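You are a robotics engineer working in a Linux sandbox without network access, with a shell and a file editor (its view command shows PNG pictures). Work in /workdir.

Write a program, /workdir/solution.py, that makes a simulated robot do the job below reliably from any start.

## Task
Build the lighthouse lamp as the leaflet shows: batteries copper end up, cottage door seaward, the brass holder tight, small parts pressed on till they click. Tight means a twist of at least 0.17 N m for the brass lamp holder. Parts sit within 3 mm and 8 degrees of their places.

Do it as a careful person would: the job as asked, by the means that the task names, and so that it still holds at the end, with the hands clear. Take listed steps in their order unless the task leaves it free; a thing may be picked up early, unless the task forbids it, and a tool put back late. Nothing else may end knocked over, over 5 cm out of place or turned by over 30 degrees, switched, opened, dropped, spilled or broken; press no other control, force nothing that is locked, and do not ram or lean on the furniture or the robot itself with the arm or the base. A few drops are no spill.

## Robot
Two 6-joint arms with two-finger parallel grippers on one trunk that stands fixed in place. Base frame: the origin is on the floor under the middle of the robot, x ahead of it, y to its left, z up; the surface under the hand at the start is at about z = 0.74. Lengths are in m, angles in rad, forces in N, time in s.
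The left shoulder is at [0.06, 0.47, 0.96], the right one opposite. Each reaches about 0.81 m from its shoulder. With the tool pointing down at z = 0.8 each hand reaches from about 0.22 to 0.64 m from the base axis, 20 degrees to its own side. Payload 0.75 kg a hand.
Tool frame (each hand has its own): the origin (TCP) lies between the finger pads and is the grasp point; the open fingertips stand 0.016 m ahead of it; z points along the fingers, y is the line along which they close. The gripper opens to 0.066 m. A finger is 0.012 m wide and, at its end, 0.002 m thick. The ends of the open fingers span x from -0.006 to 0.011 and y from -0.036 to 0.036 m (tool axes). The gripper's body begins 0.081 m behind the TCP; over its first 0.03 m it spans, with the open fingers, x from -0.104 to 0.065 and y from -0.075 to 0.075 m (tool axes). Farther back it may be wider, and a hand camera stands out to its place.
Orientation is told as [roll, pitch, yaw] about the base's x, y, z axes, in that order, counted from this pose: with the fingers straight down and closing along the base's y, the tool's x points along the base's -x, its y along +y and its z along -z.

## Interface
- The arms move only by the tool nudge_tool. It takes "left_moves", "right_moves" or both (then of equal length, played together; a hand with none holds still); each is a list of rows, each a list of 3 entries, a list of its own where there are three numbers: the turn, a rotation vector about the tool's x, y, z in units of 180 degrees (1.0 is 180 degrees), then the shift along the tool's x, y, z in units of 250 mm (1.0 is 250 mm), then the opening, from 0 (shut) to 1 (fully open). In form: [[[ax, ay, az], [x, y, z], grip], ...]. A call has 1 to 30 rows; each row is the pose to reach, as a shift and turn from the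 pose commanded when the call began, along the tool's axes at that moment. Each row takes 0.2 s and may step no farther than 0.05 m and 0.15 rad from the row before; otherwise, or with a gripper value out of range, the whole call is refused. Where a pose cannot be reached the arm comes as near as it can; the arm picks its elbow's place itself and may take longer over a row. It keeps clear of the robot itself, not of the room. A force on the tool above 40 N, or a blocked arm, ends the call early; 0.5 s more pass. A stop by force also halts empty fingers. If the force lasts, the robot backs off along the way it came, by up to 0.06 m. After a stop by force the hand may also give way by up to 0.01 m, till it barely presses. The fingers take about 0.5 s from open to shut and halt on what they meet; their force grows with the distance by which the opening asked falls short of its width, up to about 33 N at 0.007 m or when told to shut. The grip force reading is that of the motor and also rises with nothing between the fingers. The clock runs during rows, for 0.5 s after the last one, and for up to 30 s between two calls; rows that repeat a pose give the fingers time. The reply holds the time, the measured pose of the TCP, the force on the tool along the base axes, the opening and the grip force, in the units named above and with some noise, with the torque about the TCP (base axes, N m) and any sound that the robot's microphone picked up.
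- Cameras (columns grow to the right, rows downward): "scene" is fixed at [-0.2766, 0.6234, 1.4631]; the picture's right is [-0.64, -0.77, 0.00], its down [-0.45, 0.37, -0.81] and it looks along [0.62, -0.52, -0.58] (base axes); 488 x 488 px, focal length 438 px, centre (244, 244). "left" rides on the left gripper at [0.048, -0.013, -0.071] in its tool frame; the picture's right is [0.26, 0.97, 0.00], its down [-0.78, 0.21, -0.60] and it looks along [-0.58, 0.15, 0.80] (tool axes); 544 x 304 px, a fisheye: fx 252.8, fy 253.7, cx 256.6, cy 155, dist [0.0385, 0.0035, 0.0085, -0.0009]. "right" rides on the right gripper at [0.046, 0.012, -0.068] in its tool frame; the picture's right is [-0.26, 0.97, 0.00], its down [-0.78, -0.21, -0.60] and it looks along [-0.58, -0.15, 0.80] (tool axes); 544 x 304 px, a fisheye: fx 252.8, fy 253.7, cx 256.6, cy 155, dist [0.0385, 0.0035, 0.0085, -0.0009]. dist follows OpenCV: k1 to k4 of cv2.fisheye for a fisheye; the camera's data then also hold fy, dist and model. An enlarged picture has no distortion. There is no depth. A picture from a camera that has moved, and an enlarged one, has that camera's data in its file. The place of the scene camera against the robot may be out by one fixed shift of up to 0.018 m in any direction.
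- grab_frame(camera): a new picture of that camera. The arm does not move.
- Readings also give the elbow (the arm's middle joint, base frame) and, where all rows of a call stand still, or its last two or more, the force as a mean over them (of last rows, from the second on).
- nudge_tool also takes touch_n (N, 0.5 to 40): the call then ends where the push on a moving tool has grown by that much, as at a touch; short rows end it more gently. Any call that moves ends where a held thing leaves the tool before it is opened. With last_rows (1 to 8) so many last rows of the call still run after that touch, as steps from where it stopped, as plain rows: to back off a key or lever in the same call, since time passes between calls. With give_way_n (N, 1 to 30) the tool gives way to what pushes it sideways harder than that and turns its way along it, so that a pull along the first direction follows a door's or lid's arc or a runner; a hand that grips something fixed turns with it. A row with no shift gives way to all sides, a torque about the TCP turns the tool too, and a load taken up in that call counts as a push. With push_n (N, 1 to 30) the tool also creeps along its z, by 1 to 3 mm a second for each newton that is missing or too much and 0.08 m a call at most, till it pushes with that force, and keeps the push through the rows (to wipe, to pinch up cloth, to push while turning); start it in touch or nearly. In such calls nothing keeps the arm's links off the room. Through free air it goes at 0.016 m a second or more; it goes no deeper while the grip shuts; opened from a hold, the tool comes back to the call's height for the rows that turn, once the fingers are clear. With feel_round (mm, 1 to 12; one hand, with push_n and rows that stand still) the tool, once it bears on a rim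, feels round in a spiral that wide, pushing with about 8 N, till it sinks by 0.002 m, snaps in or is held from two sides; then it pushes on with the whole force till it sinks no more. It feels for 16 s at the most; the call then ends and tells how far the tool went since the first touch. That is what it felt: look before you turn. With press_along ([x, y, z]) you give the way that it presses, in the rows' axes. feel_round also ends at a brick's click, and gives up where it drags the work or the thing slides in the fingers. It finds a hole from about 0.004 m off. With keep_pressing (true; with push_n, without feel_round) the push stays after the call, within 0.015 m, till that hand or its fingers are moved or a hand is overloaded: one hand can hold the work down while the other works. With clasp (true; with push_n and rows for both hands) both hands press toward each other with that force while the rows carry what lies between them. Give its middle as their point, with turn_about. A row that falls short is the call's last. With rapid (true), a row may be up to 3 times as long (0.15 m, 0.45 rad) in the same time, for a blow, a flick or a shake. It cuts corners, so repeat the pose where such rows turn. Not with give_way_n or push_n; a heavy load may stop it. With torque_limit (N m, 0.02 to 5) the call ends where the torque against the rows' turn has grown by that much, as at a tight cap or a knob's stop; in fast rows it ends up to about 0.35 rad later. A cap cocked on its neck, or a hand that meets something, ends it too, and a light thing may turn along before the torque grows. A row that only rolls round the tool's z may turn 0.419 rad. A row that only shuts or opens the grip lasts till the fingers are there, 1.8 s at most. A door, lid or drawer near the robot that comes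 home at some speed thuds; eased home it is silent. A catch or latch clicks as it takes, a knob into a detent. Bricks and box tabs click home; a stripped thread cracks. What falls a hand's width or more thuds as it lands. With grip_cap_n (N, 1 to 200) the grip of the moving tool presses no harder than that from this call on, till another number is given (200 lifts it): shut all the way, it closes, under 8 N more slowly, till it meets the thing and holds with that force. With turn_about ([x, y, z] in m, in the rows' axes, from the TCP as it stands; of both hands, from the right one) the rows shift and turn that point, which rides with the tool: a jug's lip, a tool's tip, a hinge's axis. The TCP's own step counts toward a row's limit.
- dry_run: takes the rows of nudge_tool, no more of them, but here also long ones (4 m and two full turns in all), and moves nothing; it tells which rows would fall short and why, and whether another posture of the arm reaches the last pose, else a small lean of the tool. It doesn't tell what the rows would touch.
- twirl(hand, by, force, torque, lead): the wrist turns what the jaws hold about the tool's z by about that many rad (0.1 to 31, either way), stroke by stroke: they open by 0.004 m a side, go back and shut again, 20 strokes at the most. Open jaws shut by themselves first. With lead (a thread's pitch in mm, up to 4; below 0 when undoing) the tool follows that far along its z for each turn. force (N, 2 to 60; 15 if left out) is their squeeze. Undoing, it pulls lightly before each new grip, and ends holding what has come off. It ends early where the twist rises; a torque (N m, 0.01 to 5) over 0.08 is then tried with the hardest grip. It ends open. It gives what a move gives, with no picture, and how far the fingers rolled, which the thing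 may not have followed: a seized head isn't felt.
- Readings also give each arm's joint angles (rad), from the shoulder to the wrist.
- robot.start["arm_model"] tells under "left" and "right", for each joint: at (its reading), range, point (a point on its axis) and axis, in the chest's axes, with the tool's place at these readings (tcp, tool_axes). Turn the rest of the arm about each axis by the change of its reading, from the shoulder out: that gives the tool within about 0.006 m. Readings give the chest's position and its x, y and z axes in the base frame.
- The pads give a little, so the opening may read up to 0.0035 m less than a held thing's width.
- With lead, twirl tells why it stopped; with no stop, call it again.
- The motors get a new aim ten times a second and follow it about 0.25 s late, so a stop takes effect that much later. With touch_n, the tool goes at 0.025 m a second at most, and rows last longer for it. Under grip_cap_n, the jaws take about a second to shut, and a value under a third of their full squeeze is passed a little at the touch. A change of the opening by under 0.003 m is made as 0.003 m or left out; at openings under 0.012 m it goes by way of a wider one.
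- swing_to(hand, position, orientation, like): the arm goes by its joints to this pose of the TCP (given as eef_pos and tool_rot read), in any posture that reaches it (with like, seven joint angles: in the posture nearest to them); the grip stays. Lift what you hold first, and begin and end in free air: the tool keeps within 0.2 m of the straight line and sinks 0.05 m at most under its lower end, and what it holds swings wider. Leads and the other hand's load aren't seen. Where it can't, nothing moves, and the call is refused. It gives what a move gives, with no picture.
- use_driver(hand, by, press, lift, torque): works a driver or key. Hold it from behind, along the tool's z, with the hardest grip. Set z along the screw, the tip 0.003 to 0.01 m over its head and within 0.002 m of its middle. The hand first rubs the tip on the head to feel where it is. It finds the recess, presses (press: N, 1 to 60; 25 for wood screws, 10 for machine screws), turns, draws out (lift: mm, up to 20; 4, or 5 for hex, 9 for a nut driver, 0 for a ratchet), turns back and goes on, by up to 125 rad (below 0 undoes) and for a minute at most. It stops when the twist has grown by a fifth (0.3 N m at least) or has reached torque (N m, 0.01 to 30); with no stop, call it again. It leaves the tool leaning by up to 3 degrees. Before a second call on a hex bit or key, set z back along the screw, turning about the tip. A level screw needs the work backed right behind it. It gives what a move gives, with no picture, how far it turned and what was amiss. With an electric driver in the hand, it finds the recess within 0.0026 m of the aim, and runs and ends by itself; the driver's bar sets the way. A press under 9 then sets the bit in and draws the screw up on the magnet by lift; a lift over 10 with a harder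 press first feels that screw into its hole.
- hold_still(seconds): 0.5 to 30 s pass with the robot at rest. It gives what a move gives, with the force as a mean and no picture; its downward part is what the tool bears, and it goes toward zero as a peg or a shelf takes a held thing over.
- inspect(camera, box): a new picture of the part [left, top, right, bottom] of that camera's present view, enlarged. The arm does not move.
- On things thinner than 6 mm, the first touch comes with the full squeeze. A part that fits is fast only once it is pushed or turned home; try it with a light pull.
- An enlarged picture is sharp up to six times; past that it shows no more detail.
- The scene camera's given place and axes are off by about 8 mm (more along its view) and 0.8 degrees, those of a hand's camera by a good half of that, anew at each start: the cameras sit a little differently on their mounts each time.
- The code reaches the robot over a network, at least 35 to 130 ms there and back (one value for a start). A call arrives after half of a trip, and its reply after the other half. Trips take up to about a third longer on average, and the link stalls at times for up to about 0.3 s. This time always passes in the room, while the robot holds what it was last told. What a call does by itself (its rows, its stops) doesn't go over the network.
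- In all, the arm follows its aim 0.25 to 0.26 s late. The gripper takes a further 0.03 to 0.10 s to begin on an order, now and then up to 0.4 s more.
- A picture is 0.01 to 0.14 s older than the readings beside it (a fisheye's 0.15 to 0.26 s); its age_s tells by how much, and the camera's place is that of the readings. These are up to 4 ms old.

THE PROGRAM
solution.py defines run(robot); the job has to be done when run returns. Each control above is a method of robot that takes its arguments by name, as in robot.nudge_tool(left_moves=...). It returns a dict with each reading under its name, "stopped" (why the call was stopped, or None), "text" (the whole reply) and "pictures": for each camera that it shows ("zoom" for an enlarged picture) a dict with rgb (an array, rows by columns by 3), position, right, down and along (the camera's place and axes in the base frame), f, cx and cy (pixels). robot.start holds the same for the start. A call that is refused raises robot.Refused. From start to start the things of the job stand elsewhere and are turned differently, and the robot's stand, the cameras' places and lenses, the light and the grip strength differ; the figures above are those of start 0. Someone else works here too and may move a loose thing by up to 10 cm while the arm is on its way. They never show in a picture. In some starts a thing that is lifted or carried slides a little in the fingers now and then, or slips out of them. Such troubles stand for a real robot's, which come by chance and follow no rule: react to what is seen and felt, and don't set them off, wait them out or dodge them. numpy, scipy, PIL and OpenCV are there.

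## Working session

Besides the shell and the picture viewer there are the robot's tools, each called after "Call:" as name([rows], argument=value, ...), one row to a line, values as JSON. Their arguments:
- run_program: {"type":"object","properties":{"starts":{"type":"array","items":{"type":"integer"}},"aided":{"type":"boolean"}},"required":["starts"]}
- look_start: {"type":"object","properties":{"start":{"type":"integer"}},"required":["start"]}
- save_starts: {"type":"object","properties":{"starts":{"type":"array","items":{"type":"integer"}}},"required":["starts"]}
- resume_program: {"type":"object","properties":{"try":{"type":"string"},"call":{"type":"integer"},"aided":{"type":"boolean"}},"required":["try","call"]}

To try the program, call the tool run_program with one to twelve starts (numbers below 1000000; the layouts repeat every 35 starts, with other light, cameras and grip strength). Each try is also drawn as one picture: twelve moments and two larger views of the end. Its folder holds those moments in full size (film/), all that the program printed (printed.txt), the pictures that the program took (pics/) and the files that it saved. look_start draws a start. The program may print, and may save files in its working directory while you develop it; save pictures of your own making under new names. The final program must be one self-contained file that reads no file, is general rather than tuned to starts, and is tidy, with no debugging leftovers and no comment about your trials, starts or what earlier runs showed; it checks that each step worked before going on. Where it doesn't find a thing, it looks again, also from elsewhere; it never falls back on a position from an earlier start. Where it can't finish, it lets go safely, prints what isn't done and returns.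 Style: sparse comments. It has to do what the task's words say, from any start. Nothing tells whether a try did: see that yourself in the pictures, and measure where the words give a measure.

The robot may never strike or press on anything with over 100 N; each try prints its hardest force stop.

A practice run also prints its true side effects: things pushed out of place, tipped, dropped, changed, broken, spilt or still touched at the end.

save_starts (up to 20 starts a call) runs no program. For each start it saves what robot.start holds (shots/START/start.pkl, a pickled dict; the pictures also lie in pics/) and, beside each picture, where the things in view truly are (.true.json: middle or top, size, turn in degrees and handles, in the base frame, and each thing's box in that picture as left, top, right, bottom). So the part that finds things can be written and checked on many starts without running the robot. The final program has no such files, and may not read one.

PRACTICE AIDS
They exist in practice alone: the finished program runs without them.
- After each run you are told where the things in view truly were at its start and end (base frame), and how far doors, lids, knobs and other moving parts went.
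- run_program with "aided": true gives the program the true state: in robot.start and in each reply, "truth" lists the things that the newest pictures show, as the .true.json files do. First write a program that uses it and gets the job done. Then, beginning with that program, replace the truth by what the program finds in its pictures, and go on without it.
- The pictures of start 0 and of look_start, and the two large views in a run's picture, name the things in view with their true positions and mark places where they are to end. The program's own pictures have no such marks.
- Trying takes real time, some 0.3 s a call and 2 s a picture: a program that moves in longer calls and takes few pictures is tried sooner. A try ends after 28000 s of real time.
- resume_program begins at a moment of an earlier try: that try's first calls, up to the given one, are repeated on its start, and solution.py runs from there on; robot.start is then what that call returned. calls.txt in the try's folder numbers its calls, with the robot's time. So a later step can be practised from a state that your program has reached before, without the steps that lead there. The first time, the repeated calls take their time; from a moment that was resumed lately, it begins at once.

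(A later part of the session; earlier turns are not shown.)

```bash
cd /workdir && cat src/h_plan.py src/j_hands.py
```

```text
# ---------------------------------------------------------------- planning grips

BACK_OFF = pose([0, 0, -0.045])
PITCHES = np.radians(np.arange(-180, 180, 7.5))
DEPTHS = (0.006, 0.0095, 0.0125)


def holds_of(kind, tilt=0.0):
    """The poses that a part may have in the fingers; one that lies upside down may be taken by the very tips."""
    return np.array([pose([0.004, 0, depth], rot_y(pitch)) @ pose(-kind.grip) @ spin(flip) for pitch in PITCHES
                     for depth in DEPTHS + (0.016,) * (tilt > 3) for flip in (0, math.pi)[:1 + (kind.name == "cottage")]])


def spins_of(kind, T):
    """The poses of a part that are as good as T."""
    if kind.turns:
        return T @ spin(np.array([0, math.pi][:1 + (kind.name != "cottage")]))
    if abs(T[2, 2]) > 0.98:
        return T @ spin(np.radians(np.arange(0, 360, 10)))
    return T @ spin(math.atan2(T[2, 1], T[2, 0]) + np.array([0, math.pi]))


def stance_costs(arm, heights, tools, opening, rise=0.025, back_off=True):
    """What it costs to grip or let go at each tool pose, and to come and go; infinite where it cannot be done."""
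    T, costs = tools.reshape(-1, 4, 4), np.full(tools.shape[:-2], np.inf)
    k = np.flatnonzero(T[:, 2, 2] < -0.3)
    q = arm.inverse(np.stack([T[k], T[k] @ BACK_OFF if back_off else T[k], shifted(T[k], UP * rise)]))
    room = arm.room(q).min(0)
    keep = (room > 0.02) & (np.abs(q - q[0]).max((0, 2)) < 0.9)
    k, q, room = k[keep], q[:, keep], room[keep]
    fingers = heights.round_hand(arm, q[0], finger_points(opening))
    keep = fingers > 0.001
    k, q, room, fingers = k[keep], q[:, keep], room[keep], fingers[keep]
    body = heights.round_arm(arm, q[:1 + back_off]).min(0, initial=1)
    lean = np.arccos(np.clip(-T[k, 2, 2], -1, 1))
    cost = (lean / 0.7) ** 2 + 0.1 / (room + 0.05) + ((0.02 - body) / 0.01) ** 2 + 0.0015 / fingers + 0.1 / q[0, :, 4] ** 2
    costs.flat[k] = np.where(body > 0.004, cost, np.inf)
    return costs


def gape(kind):
    return min(kind.width + 0.018, OPEN)


def slack(kind):
    return min(kind.width + 0.009, OPEN)


class Stop:
    """A pose at which a part is picked up or put down, with the best tool pose and its cost for each arm and hold."""

    def __init__(self, arms, heights, kind, T, holds, opening, rise=0.025, back_off=True):
        self.T, tools = T, spins_of(kind, T) @ inv(holds)[:, None]
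        costs = np.array([stance_costs(arm, heights, tools, opening, rise, back_off) for arm in arms])
        self.costs, self.tools = costs.min(2), tools[np.arange(len(holds)), costs.argmin(2)]
        self.settled = self


def pick_up(arms, heights, thing):
    return Stop(arms, heights, thing.kind, thing.T, holds_of(thing.kind, thing.tilt), gape(thing.kind), rise_over(heights, thing.kind, thing.T))


def rise_over(heights, kind, T):
    """How far above this pose the part is clear of all that lies under it."""
    i = cell(apply(T, np.vstack([kind.mesh.V * (k, k, 1) for k in (0, 0.5, 1)])))
    return max(heights.grown[i[:, 1], i[:, 0], 3].max() - apply(T, kind.mesh.V)[:, 2].min(), 0.01) + 0.014


def view_poses(arm, heights, point, distance, faces=(), short=0.06):
    """Joint angles from which the hand's camera sees the point, with their costs; best from one of these directions, if given."""
    R = rot_z(np.radians(np.arange(0, 360, 15)))[:, None] @ rot_y(-np.radians(np.arange(-30, 50, 10))) @ DOWN_TOOL
    R = R.reshape(-1, 3, 3)
    sight = R @ unit([-0.42, 0.11 * arm.side, 0.9])
    T = pose(point - sight * distance - R @ arm.mount[:3, 3], R)
    q = arm.inverse(T)
    keep = (arm.room(q) > 0.03) & heights.in_sight(point - sight * distance, np.broadcast_to(point, sight.shape), short)
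    q, sight = q[keep], sight[keep]
    keep = np.minimum(heights.round_arm(arm, q), heights.round_hand(arm, q, finger_points(OPEN))) > 0.015
    q, sight = q[keep], sight[keep]
    odd = (np.arccos(-sight[:, 2]) - 0.5) ** 2
    if len(faces):
        odd = 4 * np.min([1 + sight @ unit(face + UP * 0.8) for face in faces], 0)
    return q, 4 * odd + 0.3 * np.linalg.norm((q - arm.joints) * (1, 1, 1, 0.5, 0.5, 0.5), axis=1)


def alike(kind, T, near):
    """The pose that looks like T and is turned most like near."""
    if kind.name in REVERSIBLE and T[:3, 2] @ near[:3, 2] < 0:
        T = T @ kind.flip
    M = T[:3, :3].T @ near[:3, :3]
    turn = math.atan2(M[1, 0] - M[0, 1], M[0, 0] + M[1, 1])
    return T @ spin(round(turn / math.pi) * math.pi if kind.turns else turn)


def halts(arms, heights, thing, holds, spots):
    """Ways to put a part down in between: upright, as it lies, halfway up from upside down, or let go at its tip."""
    kind, stops = thing.kind, []
    tilts = [tilt for tilt in kind.tilts if tilt == 0 or abs(abs(tilt) - thing.tilt) < 0.15 or tilt < 2.4 < thing.tilt]
    for spot in spots:
        first = len(stops)
        for tilt in tilts + [kind.tip] * (kind.tip > 0 and thing.tilt > 1):
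            for R in kind.headings(rot_y(tilt))[::2]:
                stops.append(Stop(arms, heights, kind, kind.resting(spot, R), holds, gape(kind)))
                stops[-1].settled = stops[first if 0 < tilt == kind.tip else -1]
    return stops


def plan(arms, heights, thing, goal, spots):
    """The first leg of the cheapest way to the goal, if there is one: the arm, its tool pose, and where to put the part down first."""
    kind, holds = thing.kind, holds_of(thing.kind, thing.tilt)
    shallow = 40 * (holds @ [*kind.grip, 1])[:, 2]
    stops = [pick_up(arms, heights, thing), Stop(arms, heights, kind, goal, holds, slack(kind), rise_over(heights, kind, goal), False)]
    if not all(np.isfinite(stop.costs.min()) for stop in stops):
        return None
    if not (stops[0].costs + stops[1].costs).min() < 9:
        stops += halts(arms, heights, thing, holds, spots())
    hidden = np.maximum(holds[:, 0, 2] + 0.2, 0) ** 2 * 12
    into = np.array([(stop.costs + shallow + hidden * (1 if stop is stops[1] else 0.3)).ravel() for stop in stops])
    out_of = np.array([(stop.settled.costs + shallow).ravel() for stop in stops])
    legs = np.array([(costs + into).min(1) for costs in out_of]) + 4
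    to_go = legs[:, 1]
    for _ in range(3):
        to_go = np.minimum(to_go, (legs + to_go)[:, 2:].min(1, initial=np.inf))
    to_go[:2] = np.inf, 0
    second = (legs[0] + to_go).argmin()
    if not np.isfinite(legs[0, second] + to_go[second]):
        return None
    k, hold = divmod((out_of[0] + into[second]).argmin(), len(holds))
    return arms[k], stops[0].tools[k, hold], None if second == 1 else stops[second]


def lays_of(thing):
    """The orientations to put a hauled part down in, the best first. Only one that has rolled over is turned."""
    kind = thing.kind
    rolled = kind.turns and (abs(thing.T[2, 1]) > 0.4 or thing.tilt > kind.tilts.max() + 2.4)
    return [R @ rot_z(turn) for R in kind.rests for turn in (0, math.pi) if rolled] + [thing.T[:3, :3]]


def rough_grip(arms, heights, thing):
    """The cheapest grip of any sort on a part, if there is one: the arm, its tool pose and the opening. The heights include the part."""
    R = rot_z(np.radians(np.arange(0, 360, 10)))[:, None] @ rot_y(PITCHES[np.abs(PITCHES) < 1.1]) @ DOWN_TOOL
    offsets = [(0, depth) for depth in DEPTHS] + [(0.002, DEPTHS[-1])]
    tools = np.array([pose(lug + UP * up, R) @ pose([-0.004, 0, -depth])
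                      for lug in apply(thing.T, thing.kind.lugs) for up, depth in offsets]).reshape(-1, 4, 4)
    tools = tools[heights.clearance(tools, finger_points(0)) < 0]
    askew = np.sin(2 * np.arcsin(np.clip(tools[:, :3, 1] @ thing.T[:3, 0 if thing.kind.turns else 2], -1, 1))) ** 2
    tools, askew = tools[askew < 0.2], askew[askew < 0.2]
    ups = (np.array(lays_of(thing)) @ thing.T[:3, :3].T)[:, 2] @ tools[:, :3, :3]
    later = 3 * np.arange(ups.shape[1]) + 40 * ups[..., 1] ** 2 + 80 * np.maximum(0.72 + ups[..., 2], 0)
    extra, options = 3 * askew + 100 * tools[:, 2, 3] + later.min(1, initial=np.inf) * (ups.shape[1] > 1), []
    for opening in (0.026, 0.034, 0.042, 0.05, 0.058, OPEN):
        wide = heights.clearance(tools, finger_points(opening - 0.01 * (opening < OPEN))) > 0.001
        for arm in arms if wide.any() else ():
            costs = stance_costs(arm, heights, tools[wide], opening) + extra[wide] + 40 * opening
            options.append((costs.min(), arm, tools[wide][costs.argmin()], opening))
        tools, extra = tools[~wide], extra[~wide]
    best = min(options, key=lambda option: option[0], default=[np.inf])
    return best[1:] if np.isfinite(best[0]) else None


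# ---------------------------------------------------------------- handling parts

def centred(kind, hold):
    """A hold as it is once the fingers have shut on the part."""
    point = apply(hold, kind.grip)
    R = hold[:3, :3]
    R = (turn_onto(R[:, 1], (0, np.sign(R[1, 1]), 0)) if kind.turns else turn_onto(R[:, 2], R[:, 2] * (1, 0, 1))) @ R
    return pose(point * (1, 0, 1) - R @ kind.grip, R)


class Hands(Room):
    def look_at(self, arm, thing, zoom=1.7):
        view = arm.look(thing.middle, max(zoom * thing.mesh.radius, 0.035))
        view.blockers += [(mesh, T) for mesh, T in self.solids(thing) if norm(T[:3, 3] - thing.middle) < 0.25]
        return view

    def refute(self, thing, why):
        """Gives up what is believed of a loose thing, so that it is looked for again."""
        self.loose.remove(thing)
        self.refuted.append(thing)
        self.lost = thing.middle
        raise Trouble(f"the {thing.kind.name} {why}")

    def confirm(self, view, thing):
        """Puts a loose thing's pose right from a picture, and gives it as measured."""
        def fitted(T, spread, reaches):
            fit = Fit(view, thing.mesh, T, spread, reaches)
            share, agreement = judge(view, Thing(kind, fit.T))
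            return Thing(kind, fit.T, fit.score * max(agreement, 0) ** 0.5 * (share > 0.5))

        kind = thing.kind
        view.weigh_colours([(thing.mesh, thing.T)])
        found = [other for other in spot_things(view, [kind], self.upset, 3) if norm(other.middle - thing.middle) < 0.13]
        found += [Thing(kind, thing.T), Thing(kind, slid(view, thing.mesh, thing.T, 0.012)[0])]
        if kind.name == "chimney" or kind in self.upset and kind.tip:
            found += [Thing(kind, other.T @ kind.flip) for other in found]
        found = [fitted(other.T, [0.004, 0.004, 0.0012, 0.01, 0.01, 0.15], (8, 4, 3) if other.quality else (24, 12, 6, 3)) for other in found]
        best = max(found, key=lambda other: other.quality - 0.02 * angle(other.T[:3, 2], thing.T[:3, 2]))
        if kind in self.upset:
            leaning = [fitted(other.T, [0.005] * 3 + [0.3] * 3, (30, 20, 12, 6, 3)) for other in sorted(found, key=lambda other: -other.quality)[:5]]
            best = max([best, *leaning], key=lambda other: other.quality + 0.08 * (other is best))
        if best.quality < 0.5:
            self.refute(thing, "is not where it was")
        T = alike(thing.kind, best.T, thing.T)
        thing.T, thing.quality = grounded(thing.mesh, T), best.quality
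        return T

    def missing(self):
        return [kind for kind, count in self.wanted().items() if kind.width and sum(thing.kind is kind for thing in self.loose) < count]

    def search(self, spot):
        """Looks for the missing parts round a spot, on the table and on the base."""
        view = self.viewer(spot, 0.27).look(spot)
        paints = {kind.paint for kind in self.missing()}
        for level in (TABLE, DECK):
            view.weigh_colours()
            view.ignore([solid for solid in self.solids() if level == TABLE or solid[0] is not BASE])
            found = spot_things(view, [kind for kind in KINDS.values() if kind.paint in paints], self.upset, 3, level)
            found = [thing for thing in found if norm(thing.middle - spot) < 0.25 and thing.quality > 0.55 and doubts(thing, self.refuted) < 2
                     and (level == DECK) == (np.abs(apply(inv(self.base), thing.middle)[:2]) < BASE.V.max(0)[:2]).all()]
            for thing in choose([found], self.wanted(), self.refuted):
                if thing.kind in self.missing():
                    self.loose.append(thing)

    def seek(self, kind):
        """Looks for missing parts round where one was last known to be, then all over the table."""
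        lost, self.lost = self.lost, None
        self.upset.update(self.missing())
        for shift in ((0, 0), (-0.05, 0.09), (-0.05, -0.09)) if lost is not None else ():
            if self.missing():
                self.search(np.array([*(lost[:2] + shift), TABLE]))
        if self.missing() and self.sweeps < (7 if lost is not None or not any(thing.kind is kind for thing in self.loose) else 2):
            self.sweeps += 1
            self.take_stock([view for arm in self.arms for view in self.sweep(arm, 0.06 * math.sin(2.4 * self.sweeps))])
            if self.missing():
                self.search(self.base[:3, 3])
        if not any(thing.kind is kind for thing in self.loose):
            raise Trouble(f"the {kind.name} is not to be found")

    def tell_ends(self, thing):
        """Looks for the cottage's door or the chimney's hole, till only one way is left in which the part can lie."""
        kind, (mark, normal, plain) = thing.kind, MARKS[thing.kind.name]
        ways = [turn @ flip for turn in spin(np.arange(kind.turns or 1) * math.pi)
                for flip in (np.eye(4), kind.flip)[:1 + (kind in self.upset or not kind.turns)]]
        while len(ways) > 1:
            view = self.look_at(self.viewer(thing.middle, 0.17, (thing.T @ ways)[:, :3, :3] @ normal), thing)
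            poses = self.confirm(view, thing) @ ways
            shown = poses[:, :3, :3] @ normal @ unit(view.T[:3, 3] - thing.middle) > 0.3
            if not shown.any():
                raise Trouble(f"the {kind.name}'s ends are out of sight")
            tones = view.sample(view.tones, view.pixel(np.array([apply(T, [mark, plain]) for T in poses])))[..., 0]
            darkness = np.where(shown, tones[:, 0] / tones[:, 1], 1)
            ways = [ways[darkness.argmin()]] if darkness.min() < 0.78 else list(itertools.compress(ways, ~shown))
        if not ways:
            raise Trouble(f"the {kind.name}'s ends cannot be told apart")
        thing.T, thing.ends_known = thing.T @ ways[0], True

    def close_in(self, arm, thing, tool, opening, squeeze):
        """Shuts the fingers on a part, as it is seen from close by, and lifts it."""
        kind, was, arm.opening = thing.kind, thing.T, opening
        self.travel(arm, arm.inverse(tool @ BACK_OFF))
        T = self.confirm(self.look_at(arm, thing), thing)
        change = gap(T @ pose(kind.grip), was @ pose(kind.grip))
        if norm(change[:3]) > 0.008 or norm(change[3:]) > 0.2:
            thing.ends_known = False
            raise Trouble(f"the {kind.name} has moved")
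        tool = T @ inv(was) @ tool
        arm.line(tool @ pose([0, 0, -0.014]), 0.012)
        arm.line(tool, 0.005)
        arm.settle(tool)
        arm.fingers(squeeze)
        if arm.empty or squeeze and arm.width > kind.width + 0.003:
            arm.fingers(opening)
            arm.line(tool @ BACK_OFF)
            self.refute(thing, "was missed")
        arm.held, arm.hold, thing.lay = thing, inv(arm.tool) @ T, thing.T
        self.loose.remove(thing)
        arm.line(shifted(tool, UP * rise_over(self.heights(), kind, thing.T)), 0.008)

    def pick(self, arm, thing, tool):
        self.close_in(arm, thing, tool, gape(thing.kind), thing.kind.width - 0.012)
        arm.hold = centred(thing.kind, arm.hold)
        self.check_hold(arm)

    def haul(self, thing):
        """Moves a part to a roomy spot by whatever grip reaches it; tells whether there was one."""
        grip, lays = rough_grip(self.arms, self.heights(), thing), lays_of(thing)
        if grip:
            arm, tool, opening = grip
            thing.hauls += 1 / len(lays)
            self.close_in(arm, thing, tool, opening, 0)
            self.unload(arm, lays[:-1])
            thing.hauls += 1 / len(lays)
            self.confirm(self.look_at(arm, thing, 2.5), thing)
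        return bool(grip)

    def unload(self, arm, lays=()):
        """Puts the held part down in the first orientation that will do, or else as it lay, away from there and from the lamp."""
        thing, heights = arm.held, self.heights()
        was, spots = apply(thing.lay, thing.mesh.middle), np.array(self.free_spots(thing.kind))
        crowded = sum(40 * np.maximum(reach - np.linalg.norm((spots - point)[:, :2], axis=1), 0) for point, reach in ((was, 0.15), (self.base[:3, 3], 0.28)))
        for R, lift in itertools.product([*lays, thing.lay[:3, :3]], (0.0005, 0.004, 0.008)):
            turned = shifted(spin(np.radians(np.arange(0, 360, 15))) @ thing.kind.resting(np.zeros(2), R), spots[:, None] * (1, 1, 0))
            tools = shifted(turned, UP * lift) @ inv(arm.hold)
            costs = stance_costs(arm, heights, tools, min(arm.width + 0.014, OPEN)) + crowded[:, None]
            if np.isfinite(costs.min()):
                break
        else:
            raise Trouble(f"there is no room for the {thing.kind.name}")
        best = np.unravel_index(costs.argmin(), costs.shape)
        self.travel(arm, arm.inverse(shifted(tools[best], UP * 0.025)))
        self.set_down(arm, tools[best], turned[best])

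    def check_hold(self, arm):
        """Measures how the part sits in the fingers."""
        thing, kind = arm.held, arm.held.kind
        if arm.empty:
            raise Trouble(f"the {kind.name} has slipped out")
        thing.T = arm.tool @ centred(kind, arm.hold)
        view, axes = self.look_at(arm, thing, 1.4), arm.tool[:3, :3]

        def fit_from(T):
            return Fit(view, thing.mesh, T, [0.002, 0.0005, 0.002, 0.015, 0.04, 0.015], (14, 7, 4, 3), axes=axes)

        still = Fit(view, thing.mesh, thing.T, [0.0005, 0.0003, 0.0005, 0.01, 0.01, 0.01], (4, 3), axes=axes)
        fit = max(still, fit_from(thing.T), key=lambda other: other.score + 0.02 * (other is still))
        if fit.score < 0.72:
            view.weigh_colours()
            grip = thing.T @ pose(kind.grip)
            starts = [slid(view, thing.mesh, moved(grip, np.r_[0, 0, 0, pitch * axes[:, 1]]) @ pose(-kind.grip), 0.012, axes.T[::2])
                      for pitch in np.linspace(-0.6, 0.6, 13)]
            starts = [T for T, _ in sorted(starts, key=lambda start: -start[1])[:4]]
            starts += [shifted(thing.T, UP * up) for up in (-0.003, 0.003, 0.006)]
            fit = max([fit, *map(fit_from, starts)], key=lambda other: other.score + 0.06 * (other is fit))
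        if fit.score > 0.45:
            thing.T, arm.hold = fit.T, inv(view.tool) @ fit.T
        return view

    def tool_for(self, arm, T, near):
        return alike(arm.held.kind, T, near @ arm.hold) @ inv(arm.hold)

    def bring(self, arm, T, pitches=()):
        """Carries the held part to where it is clear above this pose, or one pitched by so much if need be.
        Gives the tool's pose for setting it down."""
        kind, grip = arm.held.kind, pose(apply(arm.hold, arm.held.kind.grip))
        rise = rise_over(self.heights(), kind, T)
        for lift, pitch in [(0, 0), (0.0015, 0), (0.003, 0)] + [(0.002 + 0.02 * abs(pitch), pitch) for pitch in pitches]:
            hold = grip @ pose(R=rot_y(pitch)) @ inv(grip) @ arm.hold
            stop = Stop([arm], self.heights(), kind, shifted(T, UP * lift), hold[None], slack(kind), rise, False)
            if np.isfinite(stop.costs[0, 0]):
                break
        else:
            raise Trouble(f"the {kind.name} cannot be set down as it is held")
        self.travel(arm, arm.inverse(shifted(stop.tools[0, 0], UP * rise)))
        self.check_hold(arm)
        return stop.tools[0, 0] if pitch else self.tool_for(arm, T, stop.tools[0, 0]), rise

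    def let_go(self, arm):
        thing, arm.held = arm.held, None
        thing.T = arm.tool @ arm.hold
        arm.fingers(slack(thing.kind) if arm.opening else arm.width + 0.014)
        return thing

    def set_down(self, arm, tool, settled):
        arm.line(shifted(tool, UP * 0.005), 0.006)
        arm.line(shifted(tool, -UP * 0.001), 0.002, learn=False)
        thing = self.let_go(arm)
        thing.T = settled
        self.loose.append(thing)
        arm.line(shifted(tool, UP * 0.025), 0.008)
        arm.line(shifted(tool @ BACK_OFF, UP * 0.01))

    def free_hands(self):
        """Gets both hands empty and into free air."""
        for arm in self.arms:
            arm.sync()
            if arm.held and arm.empty:
                self.lost, arm.held = arm.tool[:3, 3], None
            if arm.held:
                arm.line(shifted(arm.tool, UP * rise_over(self.heights(), arm.held.kind, arm.tool @ arm.hold)), 0.008)
                self.unload(arm)
            elif self.heights().round_hand(arm, arm.joints, finger_points(arm.width)) < 0.008:
                arm.fingers(max(arm.opening, arm.width + 0.008))
                arm.line(shifted(arm.tool, UP * 0.03), 0.008, learn=False)

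    def free_spots(self, kind):
        """Some roomy places on the table, spread over the arms' reach."""
        taken = (self.heights().map > TABLE + 0.002) | ~self.bare
        space = cv2.distanceTransform((~taken).astype(np.uint8), cv2.DIST_L2, 5) * GRID
        spots = []
        for wish in ((0.28, 0), (0.36, -0.1), (0.36, 0.1), (0.36, 0.3), (0.36, -0.3), (0.42, 0.47), (0.42, -0.47)):
            merit = np.minimum(space, 0.075) - 0.3 * np.linalg.norm(FLOOR_PLAN[..., :2] - wish, axis=2) - (space < kind.size[0] + 0.02)
            spot = FLOOR_PLAN.reshape(-1, 3)[merit.argmax()]
            if all(norm(spot - other) > 0.03 for other in spots):
                spots.append(spot)
        return spots
```

```bash
cd /workdir && cat src/g_room.py src/i_survey.py
```

```text
# ---------------------------------------------------------------- keeping clear

GRID = 0.002
FLOOR_PLAN = np.dstack([*np.meshgrid(np.arange(500) * GRID, np.arange(900) * GRID - 0.9), np.full((900, 500), TABLE)])


def cell(P):
    return np.clip(((P[..., :2] - FLOOR_PLAN[0, 0, :2]) / GRID).round().astype(np.int32), 0, (499, 899))


def disc(radius):
    return cv2.getStructuringElement(cv2.MORPH_ELLIPSE, (2 * radius + 1,) * 2)


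def shell(*spans, step=12):
    """Points on the faces of a box given in mm."""
    P = np.stack(np.meshgrid(*(np.linspace(a, b, math.ceil((b - a) / step) + 1) for a, b in spans)), -1).reshape(-1, 3)
    return P[((P == P.min(0)) | (P == P.max(0))).any(1)] * MM


def body_points(side):
    return np.vstack([shell((-36, 28), (-84, 84), (-100, -68)), shell((-120, -36), (-20, 20), (-136, -93)),
                      shell((35, 67), sorted((0, -25 * side)), (-90, -68)), shell((-36, 36), (-36, 36), (-235, -110), step=18)])


def finger_points(width):
    z = np.array([16.1, 11, 5, -3, -13, -25, -36, -47, -58])
    x0, x1, y0, y1 = (np.interp(z, (-47, -25, 16.1), v) for v in ((-27, -15.8, -1), (27, 16.8, 8.9), (6, 4, 0), (29, 20.4, 1.6)))
    return np.vstack([np.c_[x0 + a * (x1 - x0), side * (width / MM / 2 + y), z]
                      for side in (1, -1) for a in (0, 0.33, 0.67, 1) for y in (y0, (y0 + y1) / 2, y1)]) * MM


class Heights:
    """The room as a height for each spot of the table, also grown sideways in steps."""

    def __init__(self, ground, things=()):
        self.map = ground.astype(np.float32)
        for mesh, T in things:
            faces, layer = apply(T, mesh.V)[mesh.F[mesh.N @ T[2, :3] > -0.2]], np.zeros_like(self.map)
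            tops = faces[..., 2].max(1)
            for corners, top in zip(cell(faces[np.argsort(tops)]), np.sort(tops)):
                cv2.fillConvexPoly(layer, corners, top)
            np.maximum(self.map, layer, out=self.map)
        self.grown = np.dstack([self.map, *(cv2.dilate(self.map, disc(r)) for r in (1, 3, 6, 10))])

    def clearance(self, T, points):
        """About how far the points, in each of the poses, stay from everything; 0.02 at most."""
        P = points.astype(np.float32) @ np.swapaxes(T[..., :3, :3], -1, -2).astype(np.float32) + T[..., None, :3, 3].astype(np.float32)
        i = cell(P)
        above = np.maximum(P[..., 2:] - self.grown[i[..., 1], i[..., 0]], np.float32([-9, 0.0015, 0.003, 0.007, 0.013]))
        return np.minimum(above.min((-1, -2)), 0.02)

    def round_hand(self, arm, q, points):
        return np.minimum(self.clearance(arm.forward(q), points), arm.off_body(q, points) + 0.002)

    def round_arm(self, arm, q):
        elbow, wrist, _ = arm.links(q)
        forearm = pose(wrist[..., None, :] + (elbow - wrist)[..., None, :] * np.linspace(0.1, 0.7, 5)[:, None])
        return np.minimum(self.round_hand(arm, q, body_points(arm.side)),
                          self.clearance(forearm, shell((-35, 35), (-35, 35), (-40, -39), step=24)).min(-1))

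    def in_sight(self, eye, point, short=0.04):
        """Whether nothing stands between the eyes and the point, but for its nearest surroundings."""
        way = eye - point
        length = np.linalg.norm(way, axis=-1)[..., None, None]
        P = point[..., None, :] + way[..., None, :] / length * (short + (length - short) * np.linspace(0, 1, 40)[:, None])
        i = cell(P)
        return (P[..., 2] > self.grown[i[..., 1], i[..., 0], 2]).all(-1)

    def route(self, arm, goal, load):
        """Joint angles that lead to the goal with the arm and the load's points in the clear, or None."""
        def margin(q):
            return np.minimum(self.round_arm(arm, q), self.round_hand(arm, q, load))

        def stops(q):
            T = arm.forward(q)
            inward = unit((arm.shoulder - T[:3, 3]) * (1, 1, 0))
            raised = [arm.inverse(shifted(T, UP * up + inward * back)) for up in (0.03, 0.07, 0.12, 0.18, 0.25) for back in (0, 0.08)]
            raised += [q - (0, turn, fold, 0, 0, 0) for turn in (0.15, 0.3, 0.5, 0.7) for fold in (0, -0.5 * turn, -turn)]
            least = min(margin(q) - 0.001, 0.012)
            return [q] + [p for p in raised if arm.room(p) > min(arm.room(q), 0) - 0.01 and np.abs(p - q).max() < 1.2
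                          and margin(p) > 0.012 and margin(np.linspace(q, p, 14)).min() > least]

        def length(ends):
            return sum(norm((b - a) * (1, 1, 1, 0.4, 0.5, 0.2)) for a, b in zip(ends, ends[1:]))

        def free(a, b):
            count = 3 * len(arm.swing(a, b)) + 1
            near = np.linspace(0, count / 12, count)
            least = np.minimum(0.012, np.minimum(margin(a) + 0.012 * (near > 1), margin(b) + 0.012 * (near[::-1] > 1)) - 0.001)
            return (margin(np.linspace(a, b, count)) > least).all()

        start = arm.joints
        if free(start, goal):
            return arm.swing(start, goal)
        ways = [[start, a, b, goal] for a in stops(start) for b in stops(goal)]
        ways = sorted(ways, key=length)[:150] + sorted(([start, a, arm.tucked(a), arm.tucked(b), b, goal] for _, a, b, _ in ways), key=length)[:80]
        for ends in ways:
            if all(free(a, b) for a, b in zip(ends[1:-2], ends[2:-1])):
                return np.vstack([arm.swing(a, b) for a, b in zip(ends, ends[1:]) if norm(a - b) > 0])
        return None


# ---------------------------------------------------------------- getting to know the table

# The right hand's x, y, lean and turn for the pictures of its half of the table; the left hand's are mirrored.
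SWEEP = ((0.26, -0.55, 0, 1.4), (0.24, -0.46, 0, 0), (0.32, -0.46, 0, 0), (0.40, -0.46, 0, 0), (0.44, -0.46, 0.15, 0), (0.46, -0.46, 0.35, 0),
         (0.47, -0.46, 0.52, 0), (0.47, -0.15, 0.52, 0), (0.46, -0.15, 0.35, 0), (0.44, -0.15, 0.15, 0), (0.40, -0.15, 0, 0),
         (0.32, -0.15, 0, 0), (0.24, -0.15, 0, 0), (0.26, -0.2, 0, 1.4), (0.26, -0.1, 0, -1.4), (0.26, -0.35, 0, -1.4))


def fit_mount(arm, views):
    """Finds the camera's place on the hand from the fingers, which are what stays dark in all pictures."""
    clean = np.sort(np.stack([view.rgb for view in views]), 0)[-3]
    grey = cv2.GaussianBlur(clean.mean(2), (0, 0), 1.5)
    outline = np.dstack([(grey > 0.5 * np.percentile(grey, 80)) * 150 + 20] * 3).astype(np.uint8)
    lens, T = dict(f=views[0].f, cx=views[0].c[0] + 0.5, cy=views[0].c[1] + 0.5), np.eye(4)
    for rgb, reaches in ((outline, (60, 40, 20, 10, 5)), (clean, (5, 3, 3))):
        T = Fit(View(dict(lens, rgb=rgb), arm.told_mount), finger_mesh(views[0].width), np.eye(4), [0.005] * 3 + [0.012] * 3, reaches, T).T
    arm.mount = inv(T) @ arm.told_mount
    arm.wood = np.median(np.concatenate([view.rgb[:150].reshape(-1, 3)[::7] for view in views]), 0)


def spot_base(view):
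    """The base's rough pose by its land and sea, with the evidence for it."""
    P = FLOOR_PLAN[::2, ::2] + UP * (DECK - TABLE)
    u = view.pixel(P)
    seen = view.sample(np.dstack([view.evidence["land"], view.evidence["sea"]]), u)
    seen = np.maximum(seen, 0) * view.inside(u)[..., None]
    grid, best = np.dstack(np.meshgrid(*[np.arange(-35, 36) * 2 * GRID] * 2)), (0, None)
    if seen.sum((0, 1)).min() > 60:
        for yaw in np.radians(np.arange(0, 360, 7.5)):
            x, y = np.moveaxis(grid @ rot_z(yaw)[:2, :2] / MM, -1, 0)
            slab = (np.abs(x) < 67) & (np.abs(y) < 104)
            land = slab & (x > -22) & (np.hypot(x - ROD[0], y - ROD[1]) > 35) & ((np.abs(x - CELLS[0]) > 20) | (np.abs(y - CELLS[1]) > 34))
            match = cv2.matchTemplate(seen, np.dstack([land, slab & (x < -28)]).astype(np.float32) * 2 - 0.5, cv2.TM_CCORR)
            i, j = np.unravel_index(match.argmax(), match.shape)
            if match[i, j] > best[0]:
                best = (match[i, j], pose([*P[i + 35, j + 35, :2], TABLE], rot_z(yaw)))
    return best


def sight_base(view, weight):
    """A list with the picture, the base's pose in its camera's frame and this weight, or an empty one."""
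    view.weigh_colours()
    evidence, T = spot_base(view)
    fit = evidence > 400 and Fit(view, BASE, T, [0.02] * 3 + [0.06] * 3, (24, 16, 10, 6, 3, 3))
    view.shed()
    return [(view, inv(view.T) @ fit.T, weight)] if fit and fit.score > 0.7 and fit.count > 120 else []


def calibrate(arms, sightings):
    """Finds the joints' offsets, the cameras' places and the base's pose from the base as seen in many postures."""
    def misfit(x):
        base, out = pose([x[0], x[1], TABLE], rot_z(x[2])), []
        for arm, (offsets, step) in zip(arms, x[3:].reshape(2, 2, 6)):
            out += [offsets / 0.05, step / ([0.0005] * 3 + [0.003] * 3)]
            out += [gap(arm.forward(view.read + offsets) @ moved(arm.mount, step) @ seen, base) / ([0.0003] * 3 + [0.0015] * 3) * weight
                    for view, seen, weight in sightings if view.arm is arm]
        return np.concatenate(out)

    rough = sightings[-1][0].T @ sightings[-1][1]
    x = least_squares(misfit, np.r_[rough[:2, 3], yaw_of(rough), np.zeros(24)], loss="soft_l1", f_scale=2).x
    for arm, (offsets, step) in zip(arms, x[3:].reshape(2, 2, 6)):
        arm.offsets, arm.mount = offsets, moved(arm.mount, step)
    return pose([x[0], x[1], TABLE], rot_z(x[2]))


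def from_above(views, images):
    """The mean of one image for each picture, laid on the table, and how many pictures show each spot."""
    total, count = np.zeros((2, *FLOOR_PLAN.shape[:2]))
    for view, image in zip(views, images):
        u = view.pixel(FLOOR_PLAN)
        seen = view.inside(u) & (view.sample(view.free, u) > 0)
        total, count = total + seen * view.sample(image.astype(np.float32), u), count + seen
    return total / np.maximum(count, 1), count


def find_leaflet(views):
    """The leaflet's pose from the foot of the largest white patch."""
    white = from_above(views, [view.white for view in views])[0] > 0.6
    white &= on_table(FLOOR_PLAN) & (FLOOR_PLAN[..., 0] > 0.45) & (np.abs(FLOOR_PLAN[..., 1]) < 0.55)
    _, labels, stats, _ = cv2.connectedComponentsWithStats(cv2.morphologyEx(white.astype(np.uint8), cv2.MORPH_CLOSE, disc(3)))
    if stats[1:, 4].max(initial=0) < 4000:
        return None
    patch = labels == 1 + stats[1:, 4].argmax()
    rows = np.flatnonzero(patch.any(1))
    x, y = FLOOR_PLAN[rows, patch[rows].argmax(1), :2].T
    slope, foot = theilslopes(x, y, method="joint")[:2]
    near = x < foot + slope * y + 0.03
    middle = (y[near].min() + y[near].max()) / 2
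    return pose([foot + slope * middle, middle, TABLE], rot_z(-math.atan(slope)))


class Room:
    """What is known of the table, and the arms' ways about it."""

    def __init__(self, robot):
        self.sounds = []
        self.arms = [Arm(robot, hand, self.sounds) for hand in ("left", "right")]
        self.base, self.fixed, self.loose, self.built, self.sweeps = None, [], [], {}, 0
        self.ground = np.where(FLOOR_PLAN[..., 0] < 0.68, TABLE + 0.165, TABLE + 0.3)
        self.bare, self.cached, self.lost, self.refuted, self.upset = None, None, None, [], set()

    def solids(self, skip=None):
        return [*self.fixed, *([] if self.base is None else [(BASE, self.base)]),
                *((thing.mesh, thing.T) for thing in [*self.loose, *self.built.values()] if thing is not skip)]

    def heights(self, skip=None):
        solids = self.solids(skip)
        key = b"".join(T.tobytes() for _, T in solids), id(self.ground)
        if not self.cached or self.cached[0] != key:
            self.cached = key, Heights(self.ground, solids)
        return self.cached[1]

    def wanted(self):
        """How many of each kind are still to be found on the table."""
        return {kind: kind.count - sum(seat.kind is kind for seat in self.built) for kind in KINDS.values()}

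    def travel(self, arm, goal):
        for other in self.arms:
            if other is not arm:
                self.park(other)
        self.move(arm, goal)

    def move(self, arm, goal):
        load = finger_points(max(arm.width, arm.opening))
        if arm.held:
            load = np.vstack([load, apply(arm.hold, arm.held.mesh.V)])
        arm.sync()
        path = self.heights().route(arm, goal, load)
        if path is None:
            raise Trouble(f"the {arm.hand} arm has no free way")
        arm.follow(path)

    def park(self, arm):
        rest = pose([0.25, 0.6 * arm.side, 1.05], DOWN_TOOL)
        if norm(arm.tool[:3, 3] - rest[:3, 3]) > 0.05:
            self.move(arm, arm.inverse(rest))

    def viewer(self, point, distance, faces=()):
        """Takes the handiest free arm to where its camera sees the point."""
        options = [(cost + (arm.tool[1, 3] * arm.side > 0.55), k, q) for k, arm in enumerate(self.arms) if not arm.held
                   for scale in (1, 1.4) for q, cost in zip(*view_poses(arm, self.heights(), point, distance * scale, faces))
                   for cost in [cost + 2 * scale]]
        if not options:
            raise Trouble("no camera can get a view")
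        _, k, q = min(options, key=lambda option: option[0])
        self.travel(self.arms[k], q)
        return self.arms[k]

    def sweep(self, arm, shift=0.0):
        """Pictures of the arm's half of the table."""
        views = []
        for x, y, lean, turn in SWEEP:
            R = rot_y(-lean) @ rot_z(-(turn + 0.26) * arm.side) @ DOWN_TOOL
            q = arm.inverse(pose([x + shift / 3, (shift - y) * arm.side, 1.04], R))
            if arm.room(q) > 0 and self.heights().round_arm(arm, q) > 0.015:
                self.travel(arm, q)
                views.append(arm.look())
        return views

    def survey(self):
        views, sightings = [], []
        for arm in self.arms:
            arm.sync()
        for arm in self.arms:
            views += self.sweep(arm)
            fit_mount(arm, [view for view in views if view.arm is arm])
        for view in views:
            sightings += sight_base(view.arm.aim(view), 0.5)
        if not sightings:
            raise Trouble("the base is not to be seen")
        middle = np.median([(view.T @ seen)[:3, 3] for view, seen, _ in sightings], 0) + UP * 0.03
        for arm in self.arms[::-1]:
            for q in self.varied_postures(arm, middle):
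                self.travel(arm, q)
                sightings += sight_base(arm.look(middle, 0.16), 1.0)
        self.base = calibrate(self.arms, sightings)
        leaflet = find_leaflet([view.arm.aim(view) for view in views])
        self.fixed = [] if leaflet is None else [(LEAFLET, leaflet)]
        self.take_stock(views)

    def varied_postures(self, arm, point, count=7):
        options = np.vstack([view_poses(arm, self.heights(), point, distance, short=distance)[0] for distance in (0.27, 0.33)])
        chosen = [options[np.linalg.norm(options - arm.joints, axis=1).argmin()]]
        while len(chosen) < count:
            apart = np.linalg.norm((options[:, None] - chosen) * (2, 1.5, 1, 1, 1.5, 0.7), axis=2).min(1)
            chosen.append(options[apart.argmax()])
        return sorted(chosen, key=lambda q: q[3] + q[5])

    def take_stock(self, views):
        sightings, self.loose, self.fixed = [], [], [solid for solid in self.fixed if solid[0] is LEAFLET]
        for view in views:
            view.weigh_colours()
            view.ignore(self.solids())
            sightings.append(spot_things(view, KINDS.values(), self.upset))
            view.shed()
        things = choose(sightings, self.wanted(), self.refuted)
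        self.fixed += [(thing.mesh, thing.T) for thing in things if thing.kind.name == "rack"]
        self.loose = [thing for thing in things if thing.kind.name != "rack"]
        for view in views:
            view.ignore(self.solids(), 7)
        bare, count = from_above(views, [view.bare for view in views])
        self.bare = ((bare > 0.5) | (count == 0)) & (cv2.morphologyEx((bare > 0.5).astype(np.uint8), cv2.MORPH_CLOSE, disc(30)) > 0)
        unknown = (bare < 0.2) & (count > 0) & (FLOOR_PLAN[..., 0] > 0.3) & (Heights(FLOOR_PLAN[..., 2], self.solids()).grown[..., 4] < TABLE + 0.04)
        clutter = cv2.morphologyEx(unknown.astype(np.uint8), cv2.MORPH_OPEN, disc(5))
        self.ground = TABLE + np.maximum(0.03 * clutter, 0.025 * (FLOOR_PLAN[..., 0] < 0.17))
```

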